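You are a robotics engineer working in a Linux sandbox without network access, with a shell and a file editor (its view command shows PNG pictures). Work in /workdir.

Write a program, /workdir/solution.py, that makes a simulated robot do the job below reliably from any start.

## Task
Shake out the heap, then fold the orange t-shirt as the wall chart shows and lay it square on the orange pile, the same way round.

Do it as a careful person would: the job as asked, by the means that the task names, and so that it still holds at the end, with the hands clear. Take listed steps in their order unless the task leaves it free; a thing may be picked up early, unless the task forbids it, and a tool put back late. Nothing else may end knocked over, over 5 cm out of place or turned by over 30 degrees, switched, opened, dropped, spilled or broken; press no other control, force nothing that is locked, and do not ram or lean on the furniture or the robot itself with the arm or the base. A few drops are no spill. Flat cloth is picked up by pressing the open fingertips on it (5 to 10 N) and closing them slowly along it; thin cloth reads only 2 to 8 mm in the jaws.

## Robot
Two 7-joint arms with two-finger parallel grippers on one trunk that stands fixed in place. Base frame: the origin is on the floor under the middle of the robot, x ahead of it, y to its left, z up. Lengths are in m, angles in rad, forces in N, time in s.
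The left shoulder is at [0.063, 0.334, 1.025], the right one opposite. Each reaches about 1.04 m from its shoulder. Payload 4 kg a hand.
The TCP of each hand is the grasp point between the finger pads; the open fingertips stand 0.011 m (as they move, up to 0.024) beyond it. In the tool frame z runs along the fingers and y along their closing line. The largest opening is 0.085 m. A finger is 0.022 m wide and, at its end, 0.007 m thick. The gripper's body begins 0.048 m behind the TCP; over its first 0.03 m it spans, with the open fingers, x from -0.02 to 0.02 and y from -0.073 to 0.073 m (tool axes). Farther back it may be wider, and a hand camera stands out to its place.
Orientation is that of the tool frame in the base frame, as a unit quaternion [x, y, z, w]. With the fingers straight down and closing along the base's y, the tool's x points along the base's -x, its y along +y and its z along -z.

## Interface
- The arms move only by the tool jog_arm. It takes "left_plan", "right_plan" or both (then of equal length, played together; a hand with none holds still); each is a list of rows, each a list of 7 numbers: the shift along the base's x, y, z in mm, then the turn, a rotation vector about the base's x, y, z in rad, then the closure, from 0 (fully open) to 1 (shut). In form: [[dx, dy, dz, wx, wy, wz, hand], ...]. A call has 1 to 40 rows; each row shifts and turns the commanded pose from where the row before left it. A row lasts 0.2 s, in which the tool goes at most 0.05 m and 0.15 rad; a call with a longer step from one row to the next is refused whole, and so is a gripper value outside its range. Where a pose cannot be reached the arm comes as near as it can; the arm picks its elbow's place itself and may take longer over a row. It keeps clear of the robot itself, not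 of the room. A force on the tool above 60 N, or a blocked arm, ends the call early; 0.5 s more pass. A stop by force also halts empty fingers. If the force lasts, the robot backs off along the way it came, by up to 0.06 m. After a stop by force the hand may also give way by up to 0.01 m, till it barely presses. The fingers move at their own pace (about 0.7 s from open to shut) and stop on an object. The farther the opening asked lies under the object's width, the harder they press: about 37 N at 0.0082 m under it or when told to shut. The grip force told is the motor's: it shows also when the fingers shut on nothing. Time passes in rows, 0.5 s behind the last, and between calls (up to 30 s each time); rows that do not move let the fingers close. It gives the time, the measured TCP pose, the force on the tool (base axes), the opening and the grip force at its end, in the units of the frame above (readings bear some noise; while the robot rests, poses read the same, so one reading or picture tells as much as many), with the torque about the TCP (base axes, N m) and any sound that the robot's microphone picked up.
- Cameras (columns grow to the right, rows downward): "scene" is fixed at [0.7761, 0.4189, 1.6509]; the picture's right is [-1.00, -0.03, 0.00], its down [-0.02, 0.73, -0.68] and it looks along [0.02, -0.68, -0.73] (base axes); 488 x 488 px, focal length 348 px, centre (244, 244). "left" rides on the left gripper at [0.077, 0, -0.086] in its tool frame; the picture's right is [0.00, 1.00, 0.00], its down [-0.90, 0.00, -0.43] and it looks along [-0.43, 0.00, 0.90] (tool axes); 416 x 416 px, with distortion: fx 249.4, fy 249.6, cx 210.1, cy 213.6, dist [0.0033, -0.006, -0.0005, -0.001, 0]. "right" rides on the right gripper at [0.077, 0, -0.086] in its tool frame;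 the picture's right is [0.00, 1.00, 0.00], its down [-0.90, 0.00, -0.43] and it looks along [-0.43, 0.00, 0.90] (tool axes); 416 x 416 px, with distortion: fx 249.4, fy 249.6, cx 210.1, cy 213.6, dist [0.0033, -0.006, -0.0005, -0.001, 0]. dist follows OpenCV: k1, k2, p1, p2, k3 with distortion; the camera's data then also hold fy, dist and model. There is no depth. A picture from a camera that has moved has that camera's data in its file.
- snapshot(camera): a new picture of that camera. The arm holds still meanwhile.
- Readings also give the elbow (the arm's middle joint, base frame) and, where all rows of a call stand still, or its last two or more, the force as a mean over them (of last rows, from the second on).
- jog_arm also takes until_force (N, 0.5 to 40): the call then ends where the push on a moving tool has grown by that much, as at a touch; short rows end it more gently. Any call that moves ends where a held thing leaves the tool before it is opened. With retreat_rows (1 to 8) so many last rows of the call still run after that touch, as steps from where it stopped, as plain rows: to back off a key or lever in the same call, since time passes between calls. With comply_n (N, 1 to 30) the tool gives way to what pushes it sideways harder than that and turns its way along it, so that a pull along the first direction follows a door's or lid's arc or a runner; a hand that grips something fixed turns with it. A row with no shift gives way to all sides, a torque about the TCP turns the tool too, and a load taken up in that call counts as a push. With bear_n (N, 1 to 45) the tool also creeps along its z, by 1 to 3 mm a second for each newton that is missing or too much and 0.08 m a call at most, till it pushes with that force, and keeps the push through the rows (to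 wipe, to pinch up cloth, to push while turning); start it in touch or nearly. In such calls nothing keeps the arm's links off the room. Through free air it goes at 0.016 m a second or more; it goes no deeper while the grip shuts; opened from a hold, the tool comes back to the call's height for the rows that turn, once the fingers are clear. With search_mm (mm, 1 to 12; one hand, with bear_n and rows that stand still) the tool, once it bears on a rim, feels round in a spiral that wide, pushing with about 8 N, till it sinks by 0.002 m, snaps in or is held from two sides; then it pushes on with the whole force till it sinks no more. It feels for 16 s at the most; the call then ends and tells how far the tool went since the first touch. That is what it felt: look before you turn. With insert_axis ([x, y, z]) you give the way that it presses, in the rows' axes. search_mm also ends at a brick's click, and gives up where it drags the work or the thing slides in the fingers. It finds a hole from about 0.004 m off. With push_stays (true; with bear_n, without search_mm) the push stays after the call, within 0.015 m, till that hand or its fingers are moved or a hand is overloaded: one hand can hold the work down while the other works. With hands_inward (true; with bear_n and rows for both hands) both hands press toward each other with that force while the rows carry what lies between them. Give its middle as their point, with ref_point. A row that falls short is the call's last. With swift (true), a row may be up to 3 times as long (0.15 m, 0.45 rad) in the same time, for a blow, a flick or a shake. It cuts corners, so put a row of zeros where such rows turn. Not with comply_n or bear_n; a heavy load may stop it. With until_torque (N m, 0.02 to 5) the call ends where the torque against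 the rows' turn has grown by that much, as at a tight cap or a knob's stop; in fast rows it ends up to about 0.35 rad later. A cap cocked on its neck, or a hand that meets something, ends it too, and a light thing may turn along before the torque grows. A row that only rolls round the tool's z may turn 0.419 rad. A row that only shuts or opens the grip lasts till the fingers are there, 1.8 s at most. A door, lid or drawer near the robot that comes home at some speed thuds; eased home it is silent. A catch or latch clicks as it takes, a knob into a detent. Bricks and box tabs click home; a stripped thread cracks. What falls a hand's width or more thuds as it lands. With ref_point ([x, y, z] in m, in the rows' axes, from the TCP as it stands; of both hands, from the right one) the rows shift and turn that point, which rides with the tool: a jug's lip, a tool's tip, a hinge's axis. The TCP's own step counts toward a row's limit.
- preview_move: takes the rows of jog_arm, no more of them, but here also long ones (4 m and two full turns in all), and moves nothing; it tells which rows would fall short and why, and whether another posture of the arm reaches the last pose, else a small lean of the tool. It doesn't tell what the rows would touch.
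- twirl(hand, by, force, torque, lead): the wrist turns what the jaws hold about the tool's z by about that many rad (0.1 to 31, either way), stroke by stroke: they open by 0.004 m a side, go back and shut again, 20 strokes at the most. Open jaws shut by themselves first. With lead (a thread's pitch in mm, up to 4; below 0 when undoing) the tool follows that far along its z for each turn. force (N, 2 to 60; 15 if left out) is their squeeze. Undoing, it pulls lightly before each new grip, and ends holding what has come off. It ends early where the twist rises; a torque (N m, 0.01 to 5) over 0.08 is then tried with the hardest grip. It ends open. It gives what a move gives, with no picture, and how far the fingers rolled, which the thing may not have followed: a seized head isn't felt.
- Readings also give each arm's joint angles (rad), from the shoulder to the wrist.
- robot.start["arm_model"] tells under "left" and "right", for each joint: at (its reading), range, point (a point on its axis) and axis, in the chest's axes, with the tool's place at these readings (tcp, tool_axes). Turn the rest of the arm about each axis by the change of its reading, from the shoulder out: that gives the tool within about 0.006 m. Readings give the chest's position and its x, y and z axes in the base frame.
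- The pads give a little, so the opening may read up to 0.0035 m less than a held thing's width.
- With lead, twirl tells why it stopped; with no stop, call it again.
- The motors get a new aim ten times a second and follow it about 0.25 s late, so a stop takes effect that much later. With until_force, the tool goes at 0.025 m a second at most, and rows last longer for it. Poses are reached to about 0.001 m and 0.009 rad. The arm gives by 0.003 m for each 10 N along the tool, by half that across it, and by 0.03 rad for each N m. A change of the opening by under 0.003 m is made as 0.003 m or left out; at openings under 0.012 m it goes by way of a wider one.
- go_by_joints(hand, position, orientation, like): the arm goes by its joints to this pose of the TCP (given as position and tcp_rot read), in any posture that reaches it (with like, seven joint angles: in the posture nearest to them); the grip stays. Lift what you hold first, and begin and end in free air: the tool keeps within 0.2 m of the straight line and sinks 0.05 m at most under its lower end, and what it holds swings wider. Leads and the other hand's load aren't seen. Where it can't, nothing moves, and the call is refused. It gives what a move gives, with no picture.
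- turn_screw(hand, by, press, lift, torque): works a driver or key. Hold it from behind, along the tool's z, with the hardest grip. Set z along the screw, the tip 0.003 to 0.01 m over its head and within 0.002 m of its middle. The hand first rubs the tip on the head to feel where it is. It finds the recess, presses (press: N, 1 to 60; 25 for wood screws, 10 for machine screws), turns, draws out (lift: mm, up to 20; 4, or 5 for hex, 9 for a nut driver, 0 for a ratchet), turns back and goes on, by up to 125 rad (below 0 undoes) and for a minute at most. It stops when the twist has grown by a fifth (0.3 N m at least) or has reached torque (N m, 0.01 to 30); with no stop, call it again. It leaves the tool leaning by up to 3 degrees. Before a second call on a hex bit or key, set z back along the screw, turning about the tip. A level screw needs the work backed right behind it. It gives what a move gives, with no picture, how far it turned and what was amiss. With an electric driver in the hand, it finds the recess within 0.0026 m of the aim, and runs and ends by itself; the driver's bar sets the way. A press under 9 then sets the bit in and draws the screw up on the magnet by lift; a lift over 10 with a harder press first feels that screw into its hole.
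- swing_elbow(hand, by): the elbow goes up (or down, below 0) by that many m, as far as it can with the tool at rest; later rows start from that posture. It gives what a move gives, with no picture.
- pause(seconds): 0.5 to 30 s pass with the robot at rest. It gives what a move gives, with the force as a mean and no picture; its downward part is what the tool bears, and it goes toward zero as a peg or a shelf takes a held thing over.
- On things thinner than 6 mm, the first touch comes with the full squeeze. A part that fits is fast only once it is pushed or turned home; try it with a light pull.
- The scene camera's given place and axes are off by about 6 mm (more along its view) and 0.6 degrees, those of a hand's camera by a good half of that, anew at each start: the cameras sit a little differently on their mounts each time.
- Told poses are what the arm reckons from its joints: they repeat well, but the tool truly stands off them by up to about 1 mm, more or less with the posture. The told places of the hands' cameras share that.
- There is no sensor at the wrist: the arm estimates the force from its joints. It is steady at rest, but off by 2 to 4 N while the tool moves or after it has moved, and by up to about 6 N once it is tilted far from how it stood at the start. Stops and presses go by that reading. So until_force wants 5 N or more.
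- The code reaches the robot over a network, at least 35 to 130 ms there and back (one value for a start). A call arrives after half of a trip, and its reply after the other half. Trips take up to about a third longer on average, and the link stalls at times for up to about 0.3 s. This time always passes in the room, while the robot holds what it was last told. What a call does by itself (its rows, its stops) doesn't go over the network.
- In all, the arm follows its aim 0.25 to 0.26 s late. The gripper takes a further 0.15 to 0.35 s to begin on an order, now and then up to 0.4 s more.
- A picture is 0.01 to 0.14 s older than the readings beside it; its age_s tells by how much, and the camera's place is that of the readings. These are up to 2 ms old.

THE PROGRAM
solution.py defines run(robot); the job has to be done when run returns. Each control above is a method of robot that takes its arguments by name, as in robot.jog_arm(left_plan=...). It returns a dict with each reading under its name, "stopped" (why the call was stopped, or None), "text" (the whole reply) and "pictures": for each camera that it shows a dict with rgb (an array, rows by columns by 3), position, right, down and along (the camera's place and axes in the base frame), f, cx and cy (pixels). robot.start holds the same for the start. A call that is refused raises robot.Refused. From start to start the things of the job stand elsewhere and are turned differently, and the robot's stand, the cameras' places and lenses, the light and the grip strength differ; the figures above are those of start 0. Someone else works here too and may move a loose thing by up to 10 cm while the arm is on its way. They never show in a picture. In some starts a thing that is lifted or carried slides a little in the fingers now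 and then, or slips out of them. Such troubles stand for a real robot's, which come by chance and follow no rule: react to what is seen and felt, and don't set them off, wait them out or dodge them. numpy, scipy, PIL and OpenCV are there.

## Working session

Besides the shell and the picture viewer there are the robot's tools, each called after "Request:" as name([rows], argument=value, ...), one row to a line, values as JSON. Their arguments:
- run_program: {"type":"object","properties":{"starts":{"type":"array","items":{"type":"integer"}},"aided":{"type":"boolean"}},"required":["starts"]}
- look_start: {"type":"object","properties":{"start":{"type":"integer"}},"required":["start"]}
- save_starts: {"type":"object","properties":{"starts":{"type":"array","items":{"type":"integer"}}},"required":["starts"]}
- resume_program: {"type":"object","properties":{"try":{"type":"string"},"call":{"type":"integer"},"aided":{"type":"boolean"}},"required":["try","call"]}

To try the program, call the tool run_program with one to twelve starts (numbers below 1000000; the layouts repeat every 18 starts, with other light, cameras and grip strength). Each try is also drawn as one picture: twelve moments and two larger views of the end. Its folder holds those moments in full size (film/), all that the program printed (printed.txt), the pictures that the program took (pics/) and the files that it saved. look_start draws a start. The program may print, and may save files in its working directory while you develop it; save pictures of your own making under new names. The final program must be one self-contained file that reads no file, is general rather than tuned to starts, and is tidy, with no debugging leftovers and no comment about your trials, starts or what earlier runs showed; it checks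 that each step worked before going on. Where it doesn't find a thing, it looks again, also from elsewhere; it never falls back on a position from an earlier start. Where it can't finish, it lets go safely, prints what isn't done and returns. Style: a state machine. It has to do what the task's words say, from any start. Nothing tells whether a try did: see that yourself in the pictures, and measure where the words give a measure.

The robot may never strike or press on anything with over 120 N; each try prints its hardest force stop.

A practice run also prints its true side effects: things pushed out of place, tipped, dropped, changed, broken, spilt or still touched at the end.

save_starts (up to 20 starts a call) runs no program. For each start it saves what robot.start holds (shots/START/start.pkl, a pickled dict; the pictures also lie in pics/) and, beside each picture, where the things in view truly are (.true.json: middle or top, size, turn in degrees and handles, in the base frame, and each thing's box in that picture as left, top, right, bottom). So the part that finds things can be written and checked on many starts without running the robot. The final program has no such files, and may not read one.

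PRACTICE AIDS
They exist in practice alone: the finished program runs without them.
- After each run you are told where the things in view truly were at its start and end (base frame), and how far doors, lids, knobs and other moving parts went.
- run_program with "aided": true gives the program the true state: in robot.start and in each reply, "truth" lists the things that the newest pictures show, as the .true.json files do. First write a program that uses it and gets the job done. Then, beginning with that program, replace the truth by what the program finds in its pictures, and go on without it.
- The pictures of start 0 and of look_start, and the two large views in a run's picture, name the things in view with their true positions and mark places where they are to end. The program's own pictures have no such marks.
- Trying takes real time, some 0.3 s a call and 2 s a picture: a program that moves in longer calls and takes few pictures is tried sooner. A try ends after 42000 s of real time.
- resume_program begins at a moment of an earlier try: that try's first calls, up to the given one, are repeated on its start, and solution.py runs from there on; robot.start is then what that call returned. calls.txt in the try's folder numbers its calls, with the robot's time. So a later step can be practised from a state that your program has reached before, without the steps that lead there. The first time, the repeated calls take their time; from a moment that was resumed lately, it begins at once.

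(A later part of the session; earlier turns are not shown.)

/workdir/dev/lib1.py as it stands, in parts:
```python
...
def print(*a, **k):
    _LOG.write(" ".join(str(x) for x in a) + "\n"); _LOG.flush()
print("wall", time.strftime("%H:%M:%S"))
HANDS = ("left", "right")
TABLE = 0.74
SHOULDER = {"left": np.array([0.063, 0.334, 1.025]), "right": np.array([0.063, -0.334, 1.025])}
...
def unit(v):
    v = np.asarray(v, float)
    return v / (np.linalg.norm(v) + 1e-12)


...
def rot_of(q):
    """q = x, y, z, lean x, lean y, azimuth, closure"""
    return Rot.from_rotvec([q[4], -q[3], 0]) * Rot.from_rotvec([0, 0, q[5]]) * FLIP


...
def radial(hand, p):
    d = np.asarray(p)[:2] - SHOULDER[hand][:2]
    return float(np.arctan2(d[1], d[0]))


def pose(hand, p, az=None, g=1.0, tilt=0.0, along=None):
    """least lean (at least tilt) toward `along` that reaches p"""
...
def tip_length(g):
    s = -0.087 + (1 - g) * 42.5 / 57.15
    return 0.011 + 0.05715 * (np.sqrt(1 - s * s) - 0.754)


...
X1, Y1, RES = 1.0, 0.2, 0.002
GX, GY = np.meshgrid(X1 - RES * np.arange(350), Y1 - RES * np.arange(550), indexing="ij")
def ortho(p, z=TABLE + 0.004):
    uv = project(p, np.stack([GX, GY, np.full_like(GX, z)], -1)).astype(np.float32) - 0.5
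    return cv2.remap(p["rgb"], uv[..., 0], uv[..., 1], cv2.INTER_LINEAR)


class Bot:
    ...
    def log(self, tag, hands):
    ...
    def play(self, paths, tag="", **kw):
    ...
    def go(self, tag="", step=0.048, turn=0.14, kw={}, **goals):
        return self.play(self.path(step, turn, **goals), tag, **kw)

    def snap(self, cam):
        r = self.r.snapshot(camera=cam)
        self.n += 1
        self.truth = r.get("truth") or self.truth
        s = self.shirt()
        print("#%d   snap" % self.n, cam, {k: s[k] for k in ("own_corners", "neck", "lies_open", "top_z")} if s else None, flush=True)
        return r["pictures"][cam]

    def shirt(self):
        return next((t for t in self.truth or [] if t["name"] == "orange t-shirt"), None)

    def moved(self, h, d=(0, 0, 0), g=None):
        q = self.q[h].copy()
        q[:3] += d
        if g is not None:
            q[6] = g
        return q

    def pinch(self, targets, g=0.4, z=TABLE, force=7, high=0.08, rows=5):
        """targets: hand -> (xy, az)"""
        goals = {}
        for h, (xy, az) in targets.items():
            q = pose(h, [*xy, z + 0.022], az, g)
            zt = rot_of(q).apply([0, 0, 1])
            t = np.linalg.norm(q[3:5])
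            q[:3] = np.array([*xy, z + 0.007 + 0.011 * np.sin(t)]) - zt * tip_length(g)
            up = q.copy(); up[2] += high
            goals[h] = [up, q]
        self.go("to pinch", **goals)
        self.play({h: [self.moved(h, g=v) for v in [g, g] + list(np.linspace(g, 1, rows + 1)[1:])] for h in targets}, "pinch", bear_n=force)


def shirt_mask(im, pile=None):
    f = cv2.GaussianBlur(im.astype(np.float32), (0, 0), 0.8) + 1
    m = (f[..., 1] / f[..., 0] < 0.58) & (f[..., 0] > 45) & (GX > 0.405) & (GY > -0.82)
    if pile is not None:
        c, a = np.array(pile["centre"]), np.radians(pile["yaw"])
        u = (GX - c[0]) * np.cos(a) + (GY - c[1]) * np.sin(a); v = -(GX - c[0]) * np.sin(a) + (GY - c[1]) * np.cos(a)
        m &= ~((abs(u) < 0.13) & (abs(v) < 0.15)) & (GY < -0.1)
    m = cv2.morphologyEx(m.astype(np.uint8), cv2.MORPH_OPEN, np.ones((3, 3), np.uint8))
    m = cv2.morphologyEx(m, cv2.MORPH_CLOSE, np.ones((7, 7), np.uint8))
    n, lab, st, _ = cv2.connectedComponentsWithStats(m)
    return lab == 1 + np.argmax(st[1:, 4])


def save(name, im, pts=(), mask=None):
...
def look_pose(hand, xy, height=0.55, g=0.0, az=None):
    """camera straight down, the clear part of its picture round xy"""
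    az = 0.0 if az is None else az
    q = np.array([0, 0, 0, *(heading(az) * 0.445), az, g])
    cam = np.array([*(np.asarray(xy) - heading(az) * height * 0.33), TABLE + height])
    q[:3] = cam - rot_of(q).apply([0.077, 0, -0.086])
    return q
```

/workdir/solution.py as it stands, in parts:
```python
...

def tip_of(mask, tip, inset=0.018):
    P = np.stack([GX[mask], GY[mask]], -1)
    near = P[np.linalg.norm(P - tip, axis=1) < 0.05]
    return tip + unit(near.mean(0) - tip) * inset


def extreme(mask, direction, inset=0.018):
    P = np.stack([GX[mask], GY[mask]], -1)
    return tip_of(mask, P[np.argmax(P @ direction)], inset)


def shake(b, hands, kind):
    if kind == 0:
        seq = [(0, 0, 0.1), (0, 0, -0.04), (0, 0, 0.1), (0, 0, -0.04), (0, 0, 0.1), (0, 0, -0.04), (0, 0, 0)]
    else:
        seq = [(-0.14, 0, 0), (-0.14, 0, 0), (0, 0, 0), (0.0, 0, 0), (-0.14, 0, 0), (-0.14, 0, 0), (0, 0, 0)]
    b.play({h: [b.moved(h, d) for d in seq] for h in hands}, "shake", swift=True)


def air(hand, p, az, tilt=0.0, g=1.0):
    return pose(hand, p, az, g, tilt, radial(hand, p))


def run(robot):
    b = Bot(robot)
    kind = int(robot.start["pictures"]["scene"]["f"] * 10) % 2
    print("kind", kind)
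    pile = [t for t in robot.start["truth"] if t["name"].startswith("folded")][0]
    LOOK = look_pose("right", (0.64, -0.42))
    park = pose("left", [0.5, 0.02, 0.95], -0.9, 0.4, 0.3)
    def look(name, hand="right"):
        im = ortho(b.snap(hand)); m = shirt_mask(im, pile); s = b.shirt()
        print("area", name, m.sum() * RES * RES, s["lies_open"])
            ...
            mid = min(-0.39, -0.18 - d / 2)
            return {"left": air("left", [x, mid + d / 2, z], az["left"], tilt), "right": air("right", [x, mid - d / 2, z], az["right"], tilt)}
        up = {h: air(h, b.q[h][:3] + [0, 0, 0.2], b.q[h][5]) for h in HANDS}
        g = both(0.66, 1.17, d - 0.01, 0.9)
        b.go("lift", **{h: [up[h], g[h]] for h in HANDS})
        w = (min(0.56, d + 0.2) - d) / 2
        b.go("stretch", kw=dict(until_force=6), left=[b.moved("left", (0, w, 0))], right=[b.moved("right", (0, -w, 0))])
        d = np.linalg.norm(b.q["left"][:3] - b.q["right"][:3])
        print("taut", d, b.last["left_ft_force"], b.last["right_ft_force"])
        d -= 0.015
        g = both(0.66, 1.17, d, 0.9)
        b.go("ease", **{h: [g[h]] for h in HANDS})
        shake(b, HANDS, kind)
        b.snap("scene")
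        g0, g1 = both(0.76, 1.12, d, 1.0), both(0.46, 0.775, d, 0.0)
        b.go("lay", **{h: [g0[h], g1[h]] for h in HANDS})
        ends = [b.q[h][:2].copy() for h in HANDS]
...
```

View /workdir/tmp/a.png

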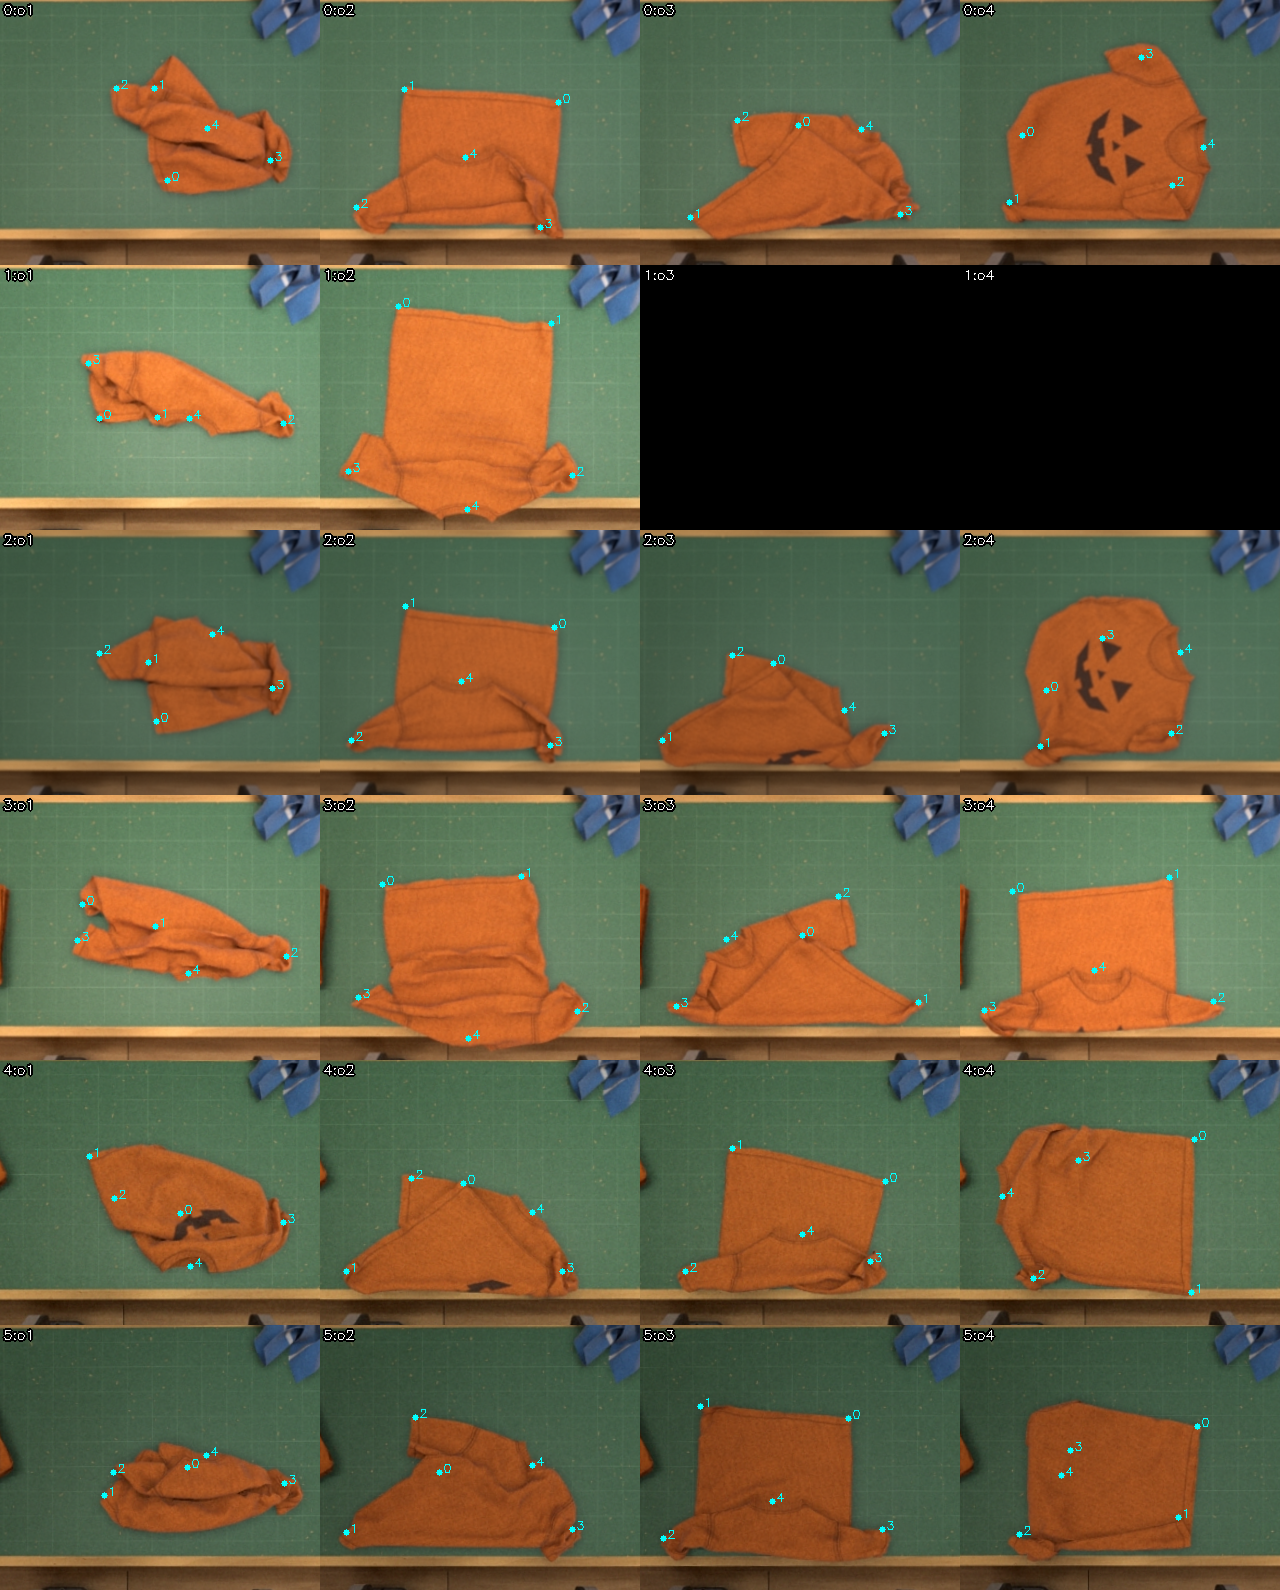

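View /workdir/tmp/b.png

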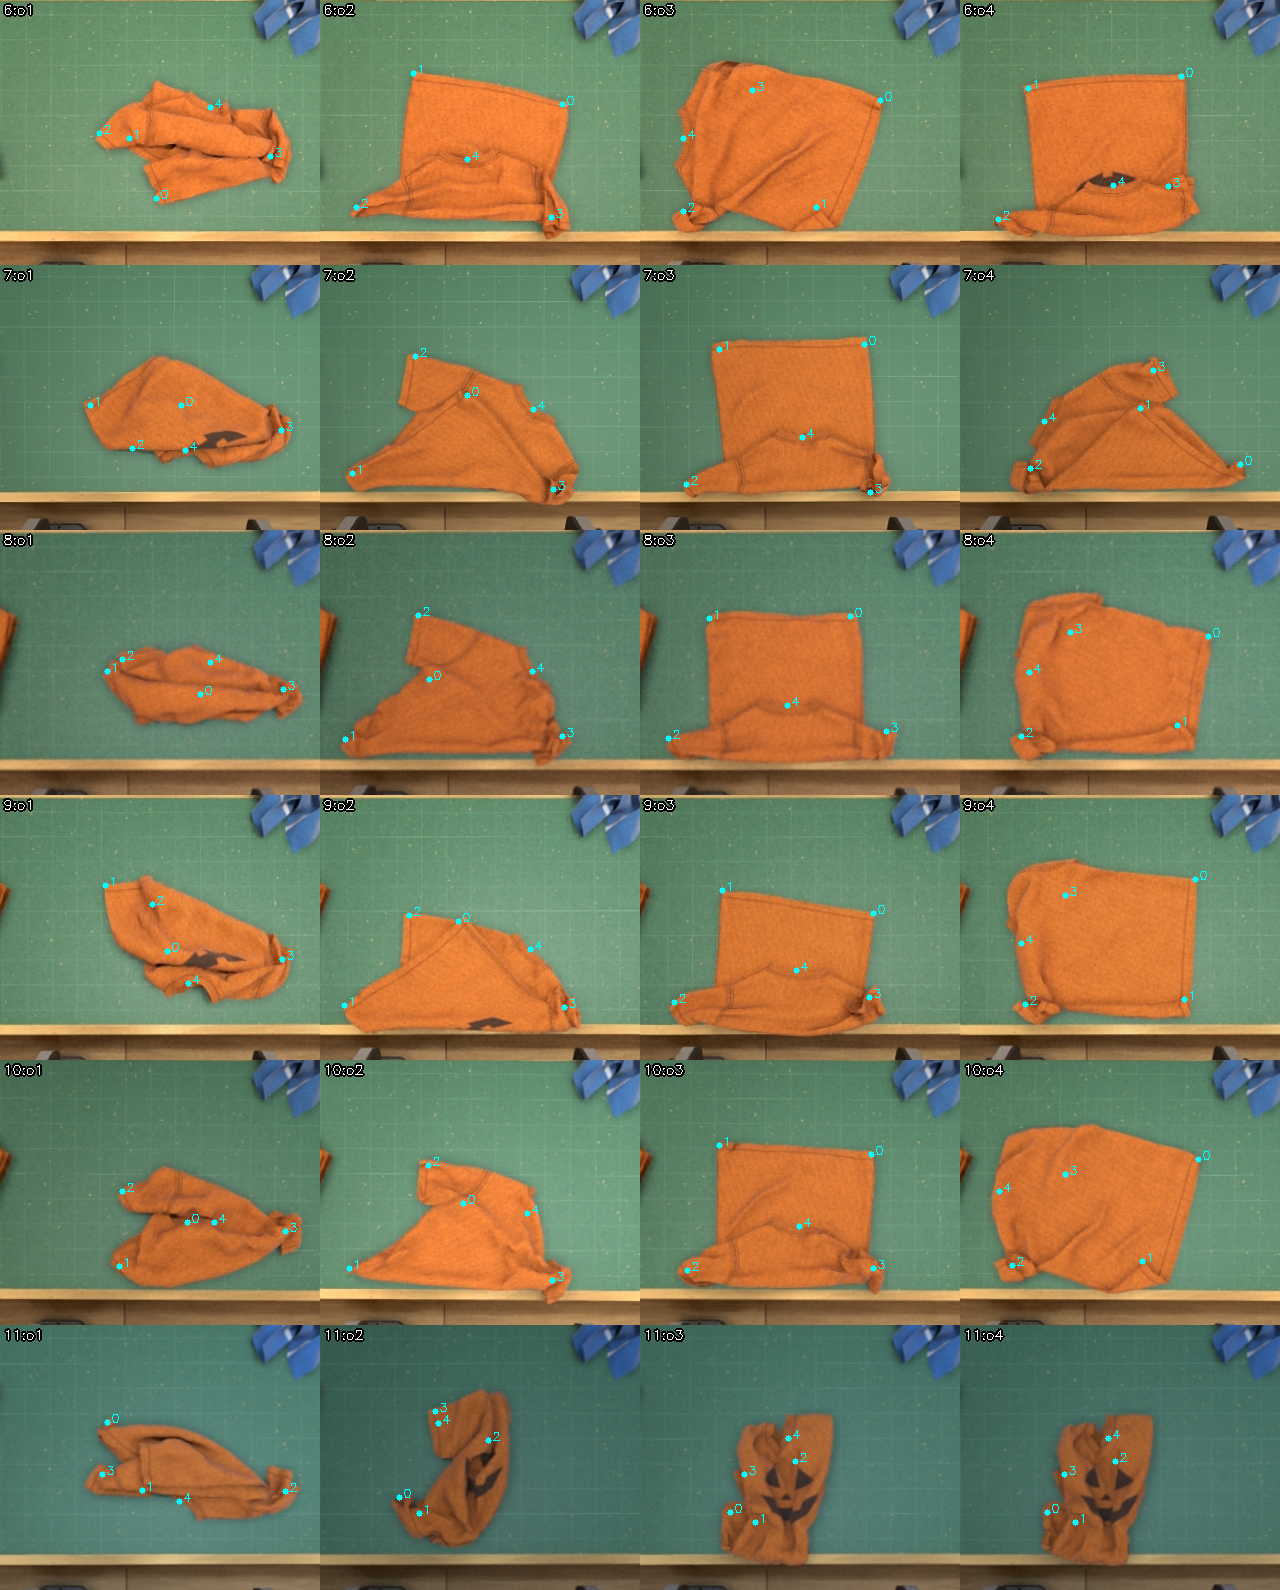

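```bash
cd /workdir; grep -B3 -A3 -i "force on the tool\|blocked" runs/004_start11/log.txt | grep -v "as was asked" | grep -A3 -B3 "60\|block" | cut -c1-220 | head -24; grep -h "!" runs/004_start*/log.txt | sed 's/[0-9.]\+/N/g' | cut -c1-150 | sort | uniq -c | sort -rn | head; grep -A9 "stretch" runs/004_start1/log.txt | cut -c1-200; python3 - <<'E'
import numpy as np
from PIL import Image
for s in range(12):
    im=np.array(Image.open(f'runs/004_start{s}/o0.png')).astype(float)+1
    def st(r0,r1,c0,c1):
        a=im[r0:r1,c0:c1].reshape(-1,3); l=np.log(a[:,0]/a[:,1]); k=np.log(a[:,1]/a[:,2])
        return '%s rg %.2f(%.2f) gb %.2f'%(np.median(a,0).astype(int),np.median(l),np.std(l),np.median(k))
    print(s,'mat',st(100,150,200,380),'| wood',st(48,58,200,380),'| shirt',st(225,255,255,290))
E
```

```text
       r [0.5037, -0.3452, 0.8301] err [ 0.001  0.001 -0.016] F [1.9, -4.4, -0.3] w 0.0 q [-0.3  0.6 -0.3  1.9  0.1  0.7  0.1]
#32 [1108.2 real   95.3 sim] lift
      ! stops so far: 2, the hardest at 75 N
      ! stopped in row 19 (right hand): the arm was blocked (hand on the other arm); the commanded pose is now the measured one
       l [0.6716, -0.3517, 1.187] err [0.012 0.017 0.017] F [1.4, 5.1, 1.4] w 0.0 q [ 1.   1.   0.8  0.5 -0.9  0.8  1.9]
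       r [0.6304, -0.4026, 1.1319] err [-0.03   0.009 -0.038] F [-3.2, -1.4, -0.7] w 0.0 q [-0.2  0.1 -0.   1.8 -0.1  0.3 -1.2]
#33 [1111.5 real   99.9 sim] stretch
     18       ! stopped in row N (right hand): the force on the tool changed by as much as was asked; the commanded pose now lies on the row's line, as far al
     15       ! stopped in row N (left hand): the force on the tool changed by as much as was asked; the commanded pose now lies on the row's line, as far alo
      8       ! stops so far: N, the hardest at N N
      1       ! stopped in row N (right hand): the arm was blocked (hand on the other arm); the commanded pose is now the measured one
      1       ! stopped in row N (left hand): the force on the tool passed its limit at N N (the readings are from after the stop) (hand on the other arm); th
      1       ! left hand out of reach, approached as far as the arm can: row N (row N: the arm would meet the other arm; short by N m and N rad)
#13 [ 540.2 real   44.8 sim] stretch
      ! stopped in row 2 (right hand): the force on the tool changed by as much as was asked; the commanded pose now lies on the row's line, as far along as the tool got
       l [0.6588, -0.163, 1.1631] err [-0.001 -0.048 -0.007] F [0.1, -3.7, 1.8] w 0.0036 q [ 1.   0.6  0.6  1.1 -0.7  0.7  0.2]
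       r [0.6594, -0.6151, 1.1648] err [-0.001  0.05  -0.005] F [-0.7, 1.4, -4.1] w 0.0065 q [-0.4  0.3  0.1  1.5 -0.3  0.5  0.4]
taut 0.4521035943232479 [0.1, -3.7, 1.8] [-0.7, 1.4, -4.1]
#14 [ 553.6 real   45.7 sim] ease
       l [0.6618, -0.179, 1.1703] err [0.002 0.001 0.   ] F [0.4, -2.1, 2.9] w 0.0036 q [ 1.   0.6  0.6  1.  -0.6  0.7  0.2]
       r [0.6587, -0.6186, 1.1714] err [-0.001 -0.001  0.001] F [-1.0, 0.3, -4.0] w 0.006 q [-0.3  0.3  0.2  1.5 -0.2  0.5  0.3]
#15 [ 603.9 real   49.2 sim] shake
       l [0.6612, -0.1783, 1.1699] err [ 0.001  0.002 -0.   ] F [-0.2, -2.0, 3.1] w 0.0036 q [ 1.   0.6  0.6  1.  -0.6  0.7  0.1]
0 mat [ 86 115  89] rg -0.28(0.02) gb 0.25 | wood [200 145  87] rg 0.32(0.01) gb 0.51 | shirt [179  90  42] rg 0.70(1.20) gb 0.78
1 mat [109 147 111] rg -0.30(0.02) gb 0.28 | wood [243 181 109] rg 0.29(0.01) gb 0.51 | shirt [235 124  54] rg 0.64(1.46) gb 0.82
2 mat [ 78 107  84] rg -0.32(0.02) gb 0.25 | wood [180 135  81] rg 0.29(0.01) gb 0.51 | shirt [165  85  39] rg 0.67(1.19) gb 0.78
3 mat [ 97 129  96] rg -0.28(0.02) gb 0.29 | wood [220 158  93] rg 0.32(0.01) gb 0.53 | shirt [218 111  47] rg 0.68(1.47) gb 0.84
4 mat [ 84 116  85] rg -0.32(0.02) gb 0.30 | wood [192 145  84] rg 0.28(0.01) gb 0.55 | shirt [178  94  41] rg 0.64(1.19) gb 0.84
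5 mat [66 91 69] rg -0.32(0.03) gb 0.28 | wood [155 114  66] rg 0.31(0.01) gb 0.55 | shirt [155  79  34] rg 0.68(1.67) gb 0.84
6 mat [101 139 104] rg -0.31(0.02) gb 0.29 | wood [230 172 102] rg 0.29(0.01) gb 0.53 | shirt [206 108  48] rg 0.66(1.19) gb 0.81
7 mat [ 93 133 103] rg -0.36(0.02) gb 0.25 | wood [204 163 100] rg 0.23(0.14) gb 0.49 | shirt [199 109  51] rg 0.60(1.04) gb 0.78
8 mat [ 95 134 108] rg -0.35(0.02) gb 0.21 | wood [215 165 105] rg 0.26(0.01) gb 0.45 | shirt [205 112  54] rg 0.62(1.65) gb 0.71
9 mat [102 144 113] rg -0.34(0.03) gb 0.25 | wood [221 174 107] rg 0.24(0.02) gb 0.48 | shirt [212 118  56] rg 0.58(1.04) gb 0.75
10 mat [100 144 114] rg -0.36(0.02) gb 0.24 | wood [220 173 108] rg 0.24(0.02) gb 0.48 | shirt [223 124  59] rg 0.60(1.65) gb 0.74
11 mat [ 68 109  96] rg -0.47(0.02) gb 0.12 | wood [158 137  95] rg 0.16(0.03) gb 0.38 | shirt [147  86  46] rg 0.54(1.17) gb 0.63
```

```bash
cd /workdir; python3 - <<'E'
s=open('dev/lib1.py').read()
s=s.replace('''    m = (f[..., 1] / f[..., 0] < 0.58) & (f[..., 0] > 45) & (GX > 0.405) & (GY > -0.82)
''','''    rg = np.log(f[..., 0] / f[..., 1])
    rg -= np.median(rg[(rg < -0.1) & (f[..., 1] > f[..., 2]) & (f[..., 1] > 30)])
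    m = (rg > 0.8) & (f[..., 0] > 45) & (GX > 0.395) & (GY > -0.82)
''')
s+='''

def tip_of(mask, tip, inset=0.018):
    P = np.stack([GX[mask], GY[mask]], -1)
    near = P[np.linalg.norm(P - tip, axis=1) < 0.05]
    return tip + unit(near.mean(0) - tip) * inset


def extreme(mask, direction, inset=0.018):
    P = np.stack([GX[mask], GY[mask]], -1)
    return tip_of(mask, P[np.argmax(P @ direction)], inset)


def shake(b, hands, kind):
    if kind == 0:
        seq = [(0, 0, 0.1), (0, 0, -0.04), (0, 0, 0.1), (0, 0, -0.04), (0, 0, 0.1), (0, 0, -0.04), (0, 0, 0)]
    else:
        seq = [(-0.14, 0, 0), (-0.14, 0, 0), (0, 0, 0), (0.0, 0, 0), (-0.14, 0, 0), (-0.14, 0, 0), (0, 0, 0)]
    b.play({h: [b.moved(h, d) for d in seq] for h in hands}, "shake", swift=True)


def air(hand, p, az, tilt=0.0, g=1.0):
    return pose(hand, p, az, g, tilt, radial(hand, p))


def at_tip(hand, xy, z, az, g, along=None, tilt=0.0):
    """pose whose lowest fingertip corner is at height z over xy"""
    q = pose(hand, [*xy, z + 0.022], az, g, tilt, along)
    t = np.linalg.norm(q[3:5])
    q[:3] = np.array([*xy, z + 0.011 * np.sin(t)]) - rot_of(q).apply([0, 0, 1]) * tip_length(g)
    return q
'''
open('dev/lib1.py','w').write(s)
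E
cat > dev/e4.py <<'E'

def run(robot):
    b = Bot(robot)
    var = int(robot.start["pictures"]["scene"]["f"] * 10) % 2 if robot.start.get("clock") == 0 else 0
    LOOK = look_pose("right", (0.635, -0.40))
    park = pose("left", [0.5, 0.02, 0.95], -0.9, 0.4, 0.3)
    pile = [t for t in robot.start["truth"] if t["name"].startswith("folded")][0]
    def look(name, hand="right"):
        im = ortho(b.snap(hand)); m = shirt_mask(im, pile); s = b.shirt()
        print("area", name, m.sum() * RES * RES, s["lies_open"])
        save(name, im, s["own_corners"] + [s["neck"]])
        return m
    def release(hands, g=0.4):
        b.go("release", **{h: [b.moved(h, g=(1 + g) / 2), b.moved(h, g=g), b.moved(h, g=g), b.moved(h, g=g), b.moved(h, (0, 0, 0.08), g=g), LOOK if h == "right" else park] for h in hands})
    if robot.start.get("clock") != 0:
        return folds(b, look, release)
    print("var", var)

    def cycle(A, B, x0, x1, z0, g=0.4, mid=-0.39, wide=0.56, low=None):
        if np.linalg.norm(A - SHOULDER["left"][:2]) > np.linalg.norm(B - SHOULDER["left"][:2]):
            A, B = B, A
        print("pair", A, B)
        b.pinch({"left": (A, radial("left", A)), "right": (B, radial("right", B))}, g=g)
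        d = np.linalg.norm(A - B)
        turn = (-np.pi / 2 - np.arctan2(*(B - A)[::-1]) + np.pi) % (2 * np.pi) - np.pi
        az = {h: b.q[h][5] + turn for h in HANDS}
        def both(x, z, d, tilt):
            m = min(mid, -0.18 - d / 2)
            return {"left": air("left", [x, m + d / 2, z], az["left"], tilt), "right": air("right", [x, m - d / 2, z], az["right"], tilt)}
        up = {h: air(h, b.q[h][:3] + [0, 0, 0.2], b.q[h][5]) for h in HANDS}
        zs = max(1.17, z0 + 0.02)
        gg = both(0.64, zs, d - 0.01, 0.9)
        b.go("lift", **{h: [up[h], gg[h]] for h in HANDS})
        w = (min(wide, d + 0.2) - d) / 2 + 0.01
        b.go("stretch", kw=dict(until_force=6), left=[b.moved("left", (0, w, 0))], right=[b.moved("right", (0, -w, 0))])
        d = np.linalg.norm(b.q["left"][:3] - b.q["right"][:3])
        print("taut", d, b.last["left_ft_force"], b.last["right_ft_force"])
        d -= 0.015
        gg = both(0.64, zs, d, 0.9)
        b.play({h: [b.q[h] * [0, 0, 0, 1, 1, 1, 1] + np.r_[gg[h][:3] + dd, 0, 0, 0, 0] for dd in np.array([(0, 0, 0), (-0.14, 0, 0), (-0.14, 0, 0), (0, 0, 0), (0.0, 0, 0), (-0.14, 0, 0), (-0.14, 0, 0), (0, 0, 0)])] for h in HANDS}, "shake", swift=True)
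        g0, g1 = both(x0, z0, d, 0.9), both(x1, 0.772, d, 0.0)
        b.go("hang", **{h: [g0[h]] for h in HANDS})
        b.snap("scene")
        if low:
            g2, g3 = both(x0, low, d, 0.0), both(x1 - 0.03, low, d, 0.0)
            b.go("lay", **{h: [g2[h], g3[h], g1[h]] for h in HANDS})
        else:
            b.go("lay", **{h: [g1[h]] for h in HANDS})
        release(HANDS, g)

    b.go("look", right=[LOOK], left=[park])
    m = look("o0")
    P = np.stack([GX[m], GY[m]], -1); c = P.mean(0)
    far = P[np.argmax(np.linalg.norm(P - c, axis=1) - (P[:, 0] < 0.45))]
    b.pinch({"right": (extreme(m, unit(far - c), 0.012), 0.0)}, high=0.12, g=0.6)
    b.go("lift", right=[b.moved("right", (0, 0, 0.1)), pose("right", [0.62, -0.22, 1.27], 0.0, tilt=0.6)])
    shake(b, ["right"], 0)
    b.go("lay", right=[pose("right", [0.56, -0.66, 0.775], 0.0)])
    release(["right"])
    m = look("o1")
    A, B = extreme(m, np.array([0, 1.0]), 0.012), extreme(m, np.array([0, -1.0]), 0.014)
    cycle(A, B, 0.76, 0.46, 1.10, g=0.55)
    m = look("o2")
    K = np.array(b.shirt()["own_corners"])[:, :2]
    if min(K[0, 0], K[1, 0]) < 0.58:
        A = extreme(m, np.array([1.0, 0]), 0.012)
        ends = [extreme(m, unit([-0.5, 1]), 0.012), extreme(m, unit([-0.5, -1]), 0.012)]
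        cycle(A, max(ends, key=lambda e: np.linalg.norm(e - A)), 0.76, 0.46, 1.10, g=0.55)
        m = look("o3")
    def hem():
        s = b.shirt(); K = np.array(s["own_corners"])[:, :2]
        u = unit(K[1] - K[0]); v = np.array([-u[1], u[0]])
        v *= np.sign(v @ (np.array(s["centre"][:2]) - K[0]))
        return K[0] + 0.012 * (u + v), K[1] + 0.012 * (v - u), u, v
    A, B, u, v = hem()
    if var == 0:
        cycle(A, B, 0.41, 0.82, 1.21, g=0.6, mid=-0.37, wide=0.33)
        look("o4")
        A, B, u, v = hem()
        n = np.array(b.shirt()["neck"][:2])
        A, B = n + 0.115 * u - 0.025 * v, n - 0.115 * u - 0.025 * v
        A[0] = max(A[0], 0.415); B[0] = max(B[0], 0.415)
        cycle(A, B, 0.82, 0.43, 1.19, g=0.6, mid=-0.37, wide=0.27)
        look("o5")
    else:
        cycle(A, B, 0.85, 0.43, 1.21, g=0.6, mid=-0.37, wide=0.33)
        look("o4")
        A, B, u, v = hem()
        cycle(A, B, 0.33, 0.83, 1.21, g=0.6, mid=-0.37, wide=0.33, low=0.95)
        look("o5")
    print("wall", time.strftime("%H:%M:%S"))


def edge_pinch(b, targets, g=0.62, force=7):
    """targets: hand -> (inner finger's xy, unit vector outward, az)"""
    w = (1 - g) * 0.0852
    goals = {}
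    for h, (xy, out, az) in targets.items():
        q = at_tip(h, xy + out * w / 2, TABLE + 0.006, az, g)
        up = q.copy(); up[2] += 0.06
        goals[h] = [up, q]
    b.go("to pinch", **goals)
    b.snap("right")
    b.play({h: [b.moved(h, (*(-t[1] * w / 2 * s), 0), g + (1 - g) * s) for s in [0, 0, .2, .4, .6, .8, 1]] for h, t in targets.items()}, "pinch", bear_n=force)


def fold(b, targets, g=0.62):
    """targets: hand -> (inner finger's xy, outward, az, distance from the fold line)"""
    edge_pinch(b, {h: t[:3] for h, t in targets.items()}, g)
    b.snap("right")
    paths = {}
    for h, (xy, out, az, r) in targets.items():
        paths[h] = [at_tip(h, xy - out * (r * (1 - np.cos(a)) - 0.012 * a / np.pi), TABLE + 0.004 + 0.008 * a / np.pi + 0.75 * r * np.sin(a), az, 1.0) for a in np.linspace(0, np.pi, 11)[1:]]
    b.go("fold up", **{h: p[:5] for h, p in paths.items()})
    b.snap("right"); b.snap("scene")
    b.go("fold down", **{h: p[5:] for h, p in paths.items()})
    b.snap("right")
    b.go("open", **{h: [b.moved(h, (*(-targets[h][1] * 0.017 * s), 0), 1 - 0.4 * s) for s in (0.33, 0.66, 1, 1)] for h in targets})
    b.snap("right")


def folds(b, look, release):
    look("f0")
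    K = np.array(b.shirt()["own_corners"])[:, :2]
    u = unit(K[1] - K[0]); v = np.array([u[1], -u[0]])
    print(K, u, v)
    az = np.arctan2(-v[1], -v[0])
    fold(b, {"right": (K[1] - u * 0.034 + v * 0.014, u, az, 0.031)})
    release(["right"], 0.6)
    look("f1")
    S = K[3] + u * 0.045 - v * 0.025
    fold(b, {"right": (K[0] + u * 0.034 + v * 0.014, -u, az, 0.031), "left": (S, -u, az, 0.10)})
    release(HANDS, 0.6)
    look("f2")
    b.go("close look", right=[look_pose("right", (0.62, -0.36), 0.42)])
    look("f3")
    b.snap("scene")
    print("wall", time.strftime("%H:%M:%S"))
E
cat dev/lib1.py dev/e4.py > solution.py; python3 -m py_compile solution.py; tail -2 runs/004_start1/calls.txt
```

```text
18 57.2 s jog_arm
19 57.3 s snapshot
```

Request:
resume_program(try="004_start1", call=19, aided=true)

```text
start 1: the program ran to its end; ended at 100 s after 30 calls; force stops 0; side effects: none; picture: runs/005_start1/film.png
truly, at the start (base frame, m): orange t-shirt middle [0.521, -0.337, 0.775], its own corners (two of the hem, then the upper outer ends) [[0.528, -0.293, 0.741], [0.548, -0.343, 0.742], [0.531, -0.453, 0.741], [0.463, -0.297, 0.741]], the middle of its top edge [0.52, -0.367, 0.796], 18% lying open; pumpkin lid middle [0.686, -0.865, 0.777], turned -90.0 degrees; folded orange t-shirt middle [0.701, 0.025, 0.771], turned -87.0 degrees
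truly, at the end (base frame, m): orange t-shirt middle [0.568, -0.421, 0.748], its own corners (two of the hem, then the upper outer ends) [[0.792, -0.333, 0.758], [0.769, -0.5, 0.748], [0.47, -0.624, 0.749], [0.458, -0.296, 0.768]], the middle of its top edge [0.39, -0.415, 0.739], 72% lying open; folded orange t-shirt middle [0.701, 0.025, 0.771], turned -87.0 degrees; folded orange t-shirt middle [0.712, 0.031, 0.75], turned -89.0 degrees
```

Request:
run_program(starts=[18,19,20,21,22,23,24,25,26,27,28,29], aided=true)

```text
start 18: the program ran to its end; ended at 127 s after 39 calls; force stops 0; side effects: none; picture: runs/006_start18/film.png
truly, at the start (base frame, m): orange t-shirt middle [0.524, -0.341, 0.772], its own corners (two of the hem, then the upper outer ends) [[0.445, -0.345, 0.741], [0.517, -0.336, 0.741], [0.574, -0.439, 0.741], [0.469, -0.264, 0.741]], the middle of its top edge [0.608, -0.363, 0.745], 21% lying open; folded orange t-shirt middle [0.617, 0.025, 0.771], turned -84.0 degrees; folded orange t-shirt middle [0.629, 0.034, 0.75], turned -87.0 degrees; pumpkin lid middle [0.687, -0.865, 0.777], turned -90.0 degrees
truly, at the end (base frame, m): orange t-shirt middle [0.594, -0.373, 0.747], its own corners (two of the hem, then the upper outer ends) [[0.821, -0.511, 0.755], [0.811, -0.247, 0.751], [0.511, -0.205, 0.741], [0.526, -0.552, 0.741]], the middle of its top edge [0.406, -0.364, 0.742], 85% lying open; folded orange t-shirt middle [0.617, 0.025, 0.771], turned -84.0 degrees; folded orange t-shirt middle [0.629, 0.034, 0.75], turned -87.0 degrees

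start 19: the program crashed; ended at 0 s after 0 calls; force stops 0; side effects: none; picture: runs/006_start19/film.png
truly, at the start (base frame, m): orange t-shirt middle [0.521, -0.337, 0.775], its own corners (two of the hem, then the upper outer ends) [[0.528, -0.293, 0.741], [0.548, -0.343, 0.742], [0.531, -0.452, 0.741], [0.463, -0.297, 0.741]], the middle of its top edge [0.521, -0.366, 0.796], 18% lying open
truly, at the end (base frame, m): orange t-shirt middle [0.521, -0.337, 0.775], its own corners (two of the hem, then the upper outer ends) [[0.528, -0.293, 0.741], [0.548, -0.343, 0.742], [0.531, -0.452, 0.741], [0.463, -0.297, 0.741]], the middle of its top edge [0.521, -0.366, 0.796], 18% lying open
Traceback (most recent call last):
  File "solution.py", line 259, in run
    pile = [t for t in robot.start["truth"] if t["name"].startswith("folded")][0]
           ~~~~~~~~~~~~~~~~~~~~~~~~~~~~~~~~~~~~~~~~~~~~~~~~~~~~~~~~~~~~~~~~~~~^^^
IndexError: list index out of range

start 20: the program ran to its end; ended at 134 s after 39 calls; force stops 0; side effects: none; picture: runs/006_start20/film.png
truly, at the start (base frame, m): orange t-shirt middle [0.524, -0.341, 0.772], its own corners (two of the hem, then the upper outer ends) [[0.445, -0.345, 0.741], [0.517, -0.336, 0.741], [0.573, -0.439, 0.741], [0.469, -0.264, 0.741]], the middle of its top edge [0.608, -0.363, 0.745], 21% lying open; folded orange t-shirt middle [0.581, -0.001, 0.771], turned -86.0 degrees; folded orange t-shirt middle [0.593, 0.005, 0.75], turned -89.0 degrees
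truly, at the end (base frame, m): orange t-shirt middle [0.788, -0.377, 0.748], its own corners (two of the hem, then the upper outer ends) [[0.828, -0.516, 0.752], [0.835, -0.224, 0.767], [0.719, -0.139, 0.747], [0.741, -0.592, 0.746]], the middle of its top edge [0.644, -0.378, 0.742], 61% lying open; folded orange t-shirt middle [0.581, -0.001, 0.771], turned -86.0 degrees; folded orange t-shirt middle [0.593, 0.005, 0.75], turned -89.0 degrees

start 21: the program ran to its end; ended at 173 s after 49 calls; force stops 0; side effects: none; picture: runs/006_start21/film.png
truly, at the start (base frame, m): orange t-shirt middle [0.521, -0.337, 0.775], its own corners (two of the hem, then the upper outer ends) [[0.528, -0.293, 0.741], [0.548, -0.343, 0.742], [0.531, -0.453, 0.741], [0.463, -0.297, 0.741]], the middle of its top edge [0.52, -0.367, 0.796], 18% lying open; folded orange t-shirt middle [0.607, -0.037, 0.771], turned -89.0 degrees; folded orange t-shirt middle [0.617, -0.033, 0.75], turned -92.0 degrees
truly, at the end (base frame, m): orange t-shirt middle [0.788, -0.345, 0.751], its own corners (two of the hem, then the upper outer ends) [[0.835, -0.248, 0.758], [0.855, -0.517, 0.742], [0.613, -0.469, 0.742], [0.795, -0.276, 0.746]], the middle of its top edge [0.671, -0.235, 0.742], 51% lying open; folded orange t-shirt middle [0.607, -0.037, 0.771], turned -89.0 degrees; folded orange t-shirt middle [0.617, -0.033, 0.75], turned -92.0 degrees

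start 22: the program ran to its end; ended at 145 s after 49 calls; force stops 0; side effects: none; picture: runs/006_start22/film.png
truly, at the start (base frame, m): orange t-shirt middle [0.518, -0.359, 0.772], its own corners (two of the hem, then the upper outer ends) [[0.597, -0.354, 0.741], [0.525, -0.363, 0.741], [0.469, -0.261, 0.741], [0.573, -0.436, 0.741]], the middle of its top edge [0.434, -0.337, 0.745], 20% lying open; folded orange t-shirt middle [0.695, -0.03, 0.771], turned -64.0 degrees; folded orange t-shirt middle [0.702, -0.025, 0.75], turned -66.0 degrees
truly, at the end (base frame, m): orange t-shirt middle [0.602, -0.384, 0.747], its own corners (two of the hem, then the upper outer ends) [[0.812, -0.541, 0.748], [0.83, -0.288, 0.746], [0.524, -0.21, 0.741], [0.519, -0.53, 0.742]], the middle of its top edge [0.411, -0.367, 0.742], 85% lying open; folded orange t-shirt middle [0.695, -0.03, 0.771], turned -64.0 degrees; folded orange t-shirt middle [0.702, -0.025, 0.75], turned -66.0 degrees

start 23: the program crashed; ended at 114 s after 34 calls; force stops 1, the hardest at 74 N; side effects: fair tee is still touched; picture: runs/006_start23/film.png
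truly, at the start (base frame, m): orange t-shirt middle [0.521, -0.363, 0.775], its own corners (two of the hem, then the upper outer ends) [[0.514, -0.407, 0.741], [0.494, -0.357, 0.742], [0.512, -0.247, 0.741], [0.579, -0.402, 0.741]], the middle of its top edge [0.522, -0.333, 0.797], 18% lying open; folded orange t-shirt middle [0.659, -0.035, 0.771], turned -66.0 degrees; folded orange t-shirt middle [0.667, -0.028, 0.75], turned -69.0 degrees
truly, at the end (base frame, m): orange t-shirt middle [0.603, -0.199, 0.78], its own corners (two of the hem, then the upper outer ends) [[0.674, -0.127, 0.741], [0.452, -0.089, 0.897], [0.747, -0.148, 0.747], [0.474, -0.257, 0.745]], the middle of its top edge [0.627, -0.194, 0.748], 27% lying open; folded orange t-shirt middle [0.663, -0.038, 0.771], turned -71.0 degrees; folded orange t-shirt middle [0.669, -0.032, 0.75], turned -69.0 degrees
Traceback (most recent call last):
  File "solution.py", line 338, in run
    cycle(A, B, 0.85, 0.43, 1.21, g=0.6, mid=-0.37, wide=0.33)
    ~~~~~^^^^^^^^^^^^^^^^^^^^^^^^^^^^^^^^^^^^^^^^^^^^^^^^^^^^^
  File "solution.py", line 292, in cycle
    b.play({h: [b.q[h] * [0, 0, 0, 1, 1, 1, 1] + np.r_[gg[h][:3] + dd, 0, 0, 0, 0] for dd in np.array([(0, 0, 0), (-0.14, 0, 0), (-0.14, 0, 0), (0, 0, 0), (0.0, 0, 0), (-0.14, 0, 0), (-0.14, 0, 0), (0, 0, 0)])] for h in HANDS}, "shake", swift=True)
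    ~~~~~~^^^^^^^^^^^^^^^^^^^^^^^^^^^^^^^^^^^^^^^^^^^^^^^^^^^^^^^^^^^^^^^^^^^^^^^^^^^^^^^^^^^^^^^^^^^^^^^^^^^^^^^^^^^^^^^^^^^^^^^^^^^^^^^^^^^^^^^^^^^^^^^^^^^^^^^^^^^^^^^^^^^^^^^^^^^^^^^^^^^^^^^^^^^^^^^^^^^^^^^^^^^^^^^^^^^^^^^^^^^^^^^^^^^^^^^^^^^^^^
  File "solution.py", line 131, in play
    self.last = self.r.jog_arm(**args, **kw)
                ~~~~~~~~~~~~~~^^^^^^^^^^^^^^
Refused: row 1 steps farther than a row can; nothing moved

start 24: the program ran to its end; ended at 122 s after 39 calls; force stops 0; side effects: none; picture: runs/006_start24/film.png
truly, at the start (base frame, m): orange t-shirt middle [0.524, -0.341, 0.772], its own corners (two of the hem, then the upper outer ends) [[0.445, -0.345, 0.741], [0.517, -0.336, 0.741], [0.573, -0.439, 0.741], [0.469, -0.264, 0.741]], the middle of its top edge [0.608, -0.363, 0.745], 21% lying open; folded orange t-shirt middle [0.61, -0.014, 0.771], turned -74.0 degrees; folded orange t-shirt middle [0.619, -0.002, 0.75], turned -77.0 degrees
truly, at the end (base frame, m): orange t-shirt middle [0.794, -0.331, 0.751], its own corners (two of the hem, then the upper outer ends) [[0.821, -0.519, 0.743], [0.833, -0.222, 0.771], [0.788, -0.147, 0.741], [0.695, -0.474, 0.753]], the middle of its top edge [0.69, -0.255, 0.749], 45% lying open; folded orange t-shirt middle [0.61, -0.014, 0.771], turned -74.0 degrees; folded orange t-shirt middle [0.619, -0.002, 0.75], turned -77.0 degrees

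start 25: the program ran to its end; ended at 159 s after 49 calls; force stops 0; side effects: none; picture: runs/006_start25/film.png
truly, at the start (base frame, m): orange t-shirt middle [0.518, -0.359, 0.772], its own corners (two of the hem, then the upper outer ends) [[0.597, -0.355, 0.741], [0.525, -0.364, 0.741], [0.469, -0.261, 0.741], [0.573, -0.436, 0.741]], the middle of its top edge [0.434, -0.337, 0.745], 20% lying open; folded orange t-shirt middle [0.615, -0.007, 0.771], turned -101.0 degrees; folded orange t-shirt middle [0.625, -0.009, 0.75], turned -103.0 degrees
truly, at the end (base frame, m): orange t-shirt middle [0.784, -0.382, 0.747], its own corners (two of the hem, then the upper outer ends) [[0.768, -0.508, 0.749], [0.783, -0.221, 0.759], [0.718, -0.146, 0.747], [0.731, -0.619, 0.749]], the middle of its top edge [0.632, -0.385, 0.742], 61% lying open; folded orange t-shirt middle [0.615, -0.007, 0.771], turned -101.0 degrees; folded orange t-shirt middle [0.625, -0.009, 0.75], turned -103.0 degrees

start 26: the program ran to its end; ended at 171 s after 49 calls; force stops 0; side effects: none; picture: runs/006_start26/film.png
truly, at the start (base frame, m): orange t-shirt middle [0.521, -0.363, 0.775], its own corners (two of the hem, then the upper outer ends) [[0.514, -0.407, 0.741], [0.494, -0.357, 0.742], [0.512, -0.247, 0.741], [0.579, -0.403, 0.741]], the middle of its top edge [0.522, -0.334, 0.797], 18% lying open; folded orange t-shirt middle [0.632, -0.044, 0.771], turned -101.0 degrees; folded orange t-shirt middle [0.642, -0.046, 0.75], turned -104.0 degrees; pumpkin lid middle [0.686, -0.865, 0.777], turned -90.0 degrees
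truly, at the end (base frame, m): orange t-shirt middle [0.603, -0.512, 0.756], its own corners (two of the hem, then the upper outer ends) [[0.688, -0.592, 0.744], [0.823, -0.461, 0.745], [0.718, -0.501, 0.741], [0.526, -0.536, 0.746]], the middle of its top edge [0.496, -0.503, 0.742], 38% lying open; folded orange t-shirt middle [0.632, -0.044, 0.771], turned -101.0 degrees; folded orange t-shirt middle [0.642, -0.046, 0.75], turned -104.0 degrees

start 27: the program ran to its end; ended at 127 s after 39 calls; force stops 0; side effects: none; picture: runs/006_start27/film.png
truly, at the start (base frame, m): orange t-shirt middle [0.518, -0.359, 0.772], its own corners (two of the hem, then the upper outer ends) [[0.597, -0.355, 0.741], [0.525, -0.364, 0.741], [0.469, -0.261, 0.741], [0.573, -0.436, 0.741]], the middle of its top edge [0.434, -0.337, 0.745], 20% lying open; folded orange t-shirt middle [0.631, -0.025, 0.771], turned -107.0 degrees; folded orange t-shirt middle [0.641, -0.024, 0.75], turned -110.0 degrees
truly, at the end (base frame, m): orange t-shirt middle [0.602, -0.64, 0.759], its own corners (two of the hem, then the upper outer ends) [[0.664, -0.734, 0.742], [0.654, -0.565, 0.742], [0.618, -0.68, 0.745], [0.449, -0.646, 0.758]], the middle of its top edge [0.583, -0.613, 0.742], 26% lying open; folded orange t-shirt middle [0.631, -0.025, 0.771], turned -107.0 degrees; folded orange t-shirt middle [0.641, -0.024, 0.75], turned -110.0 degrees

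start 28: the program ran to its end; ended at 130 s after 39 calls; force stops 0; side effects: none; picture: runs/006_start28/film.png
truly, at the start (base frame, m): orange t-shirt middle [0.521, -0.363, 0.775], its own corners (two of the hem, then the upper outer ends) [[0.514, -0.407, 0.741], [0.494, -0.357, 0.742], [0.512, -0.247, 0.741], [0.579, -0.402, 0.741]], the middle of its top edge [0.522, -0.333, 0.797], 18% lying open; folded orange t-shirt middle [0.628, -0.032, 0.771], turned -110.0 degrees; folded orange t-shirt middle [0.637, -0.029, 0.75], turned -112.0 degrees
truly, at the end (base frame, m): orange t-shirt middle [0.612, -0.671, 0.759], its own corners (two of the hem, then the upper outer ends) [[0.684, -0.768, 0.742], [0.618, -0.663, 0.741], [0.689, -0.685, 0.741], [0.47, -0.699, 0.749]], the middle of its top edge [0.619, -0.711, 0.756], 29% lying open; folded orange t-shirt middle [0.628, -0.032, 0.771], turned -110.0 degrees; folded orange t-shirt middle [0.637, -0.029, 0.75], turned -112.0 degrees

start 29: the program ran to its end; ended at 116 s after 39 calls; force stops 0; side effects: none; picture: runs/006_start29/film.png
truly, at the start (base frame, m): orange t-shirt middle [0.524, -0.341, 0.772], its own corners (two of the hem, then the upper outer ends) [[0.445, -0.345, 0.741], [0.517, -0.336, 0.741], [0.574, -0.439, 0.741], [0.469, -0.264, 0.741]], the middle of its top edge [0.608, -0.363, 0.745], 21% lying open; folded orange t-shirt middle [0.681, -0.016, 0.771], turned -100.0 degrees; pumpkin lid middle [0.687, -0.865, 0.777], turned -90.0 degrees; folded orange t-shirt middle [0.691, -0.018, 0.75], turned -103.0 degrees
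truly, at the end (base frame, m): orange t-shirt middle [0.597, -0.382, 0.748], its own corners (two of the hem, then the upper outer ends) [[0.814, -0.516, 0.762], [0.809, -0.305, 0.746], [0.513, -0.228, 0.75], [0.529, -0.523, 0.75]], the middle of its top edge [0.413, -0.355, 0.743], 81% lying open; folded orange t-shirt middle [0.681, -0.016, 0.771], turned -100.0 degrees; folded orange t-shirt middle [0.691, -0.018, 0.75], turned -103.0 degrees
```

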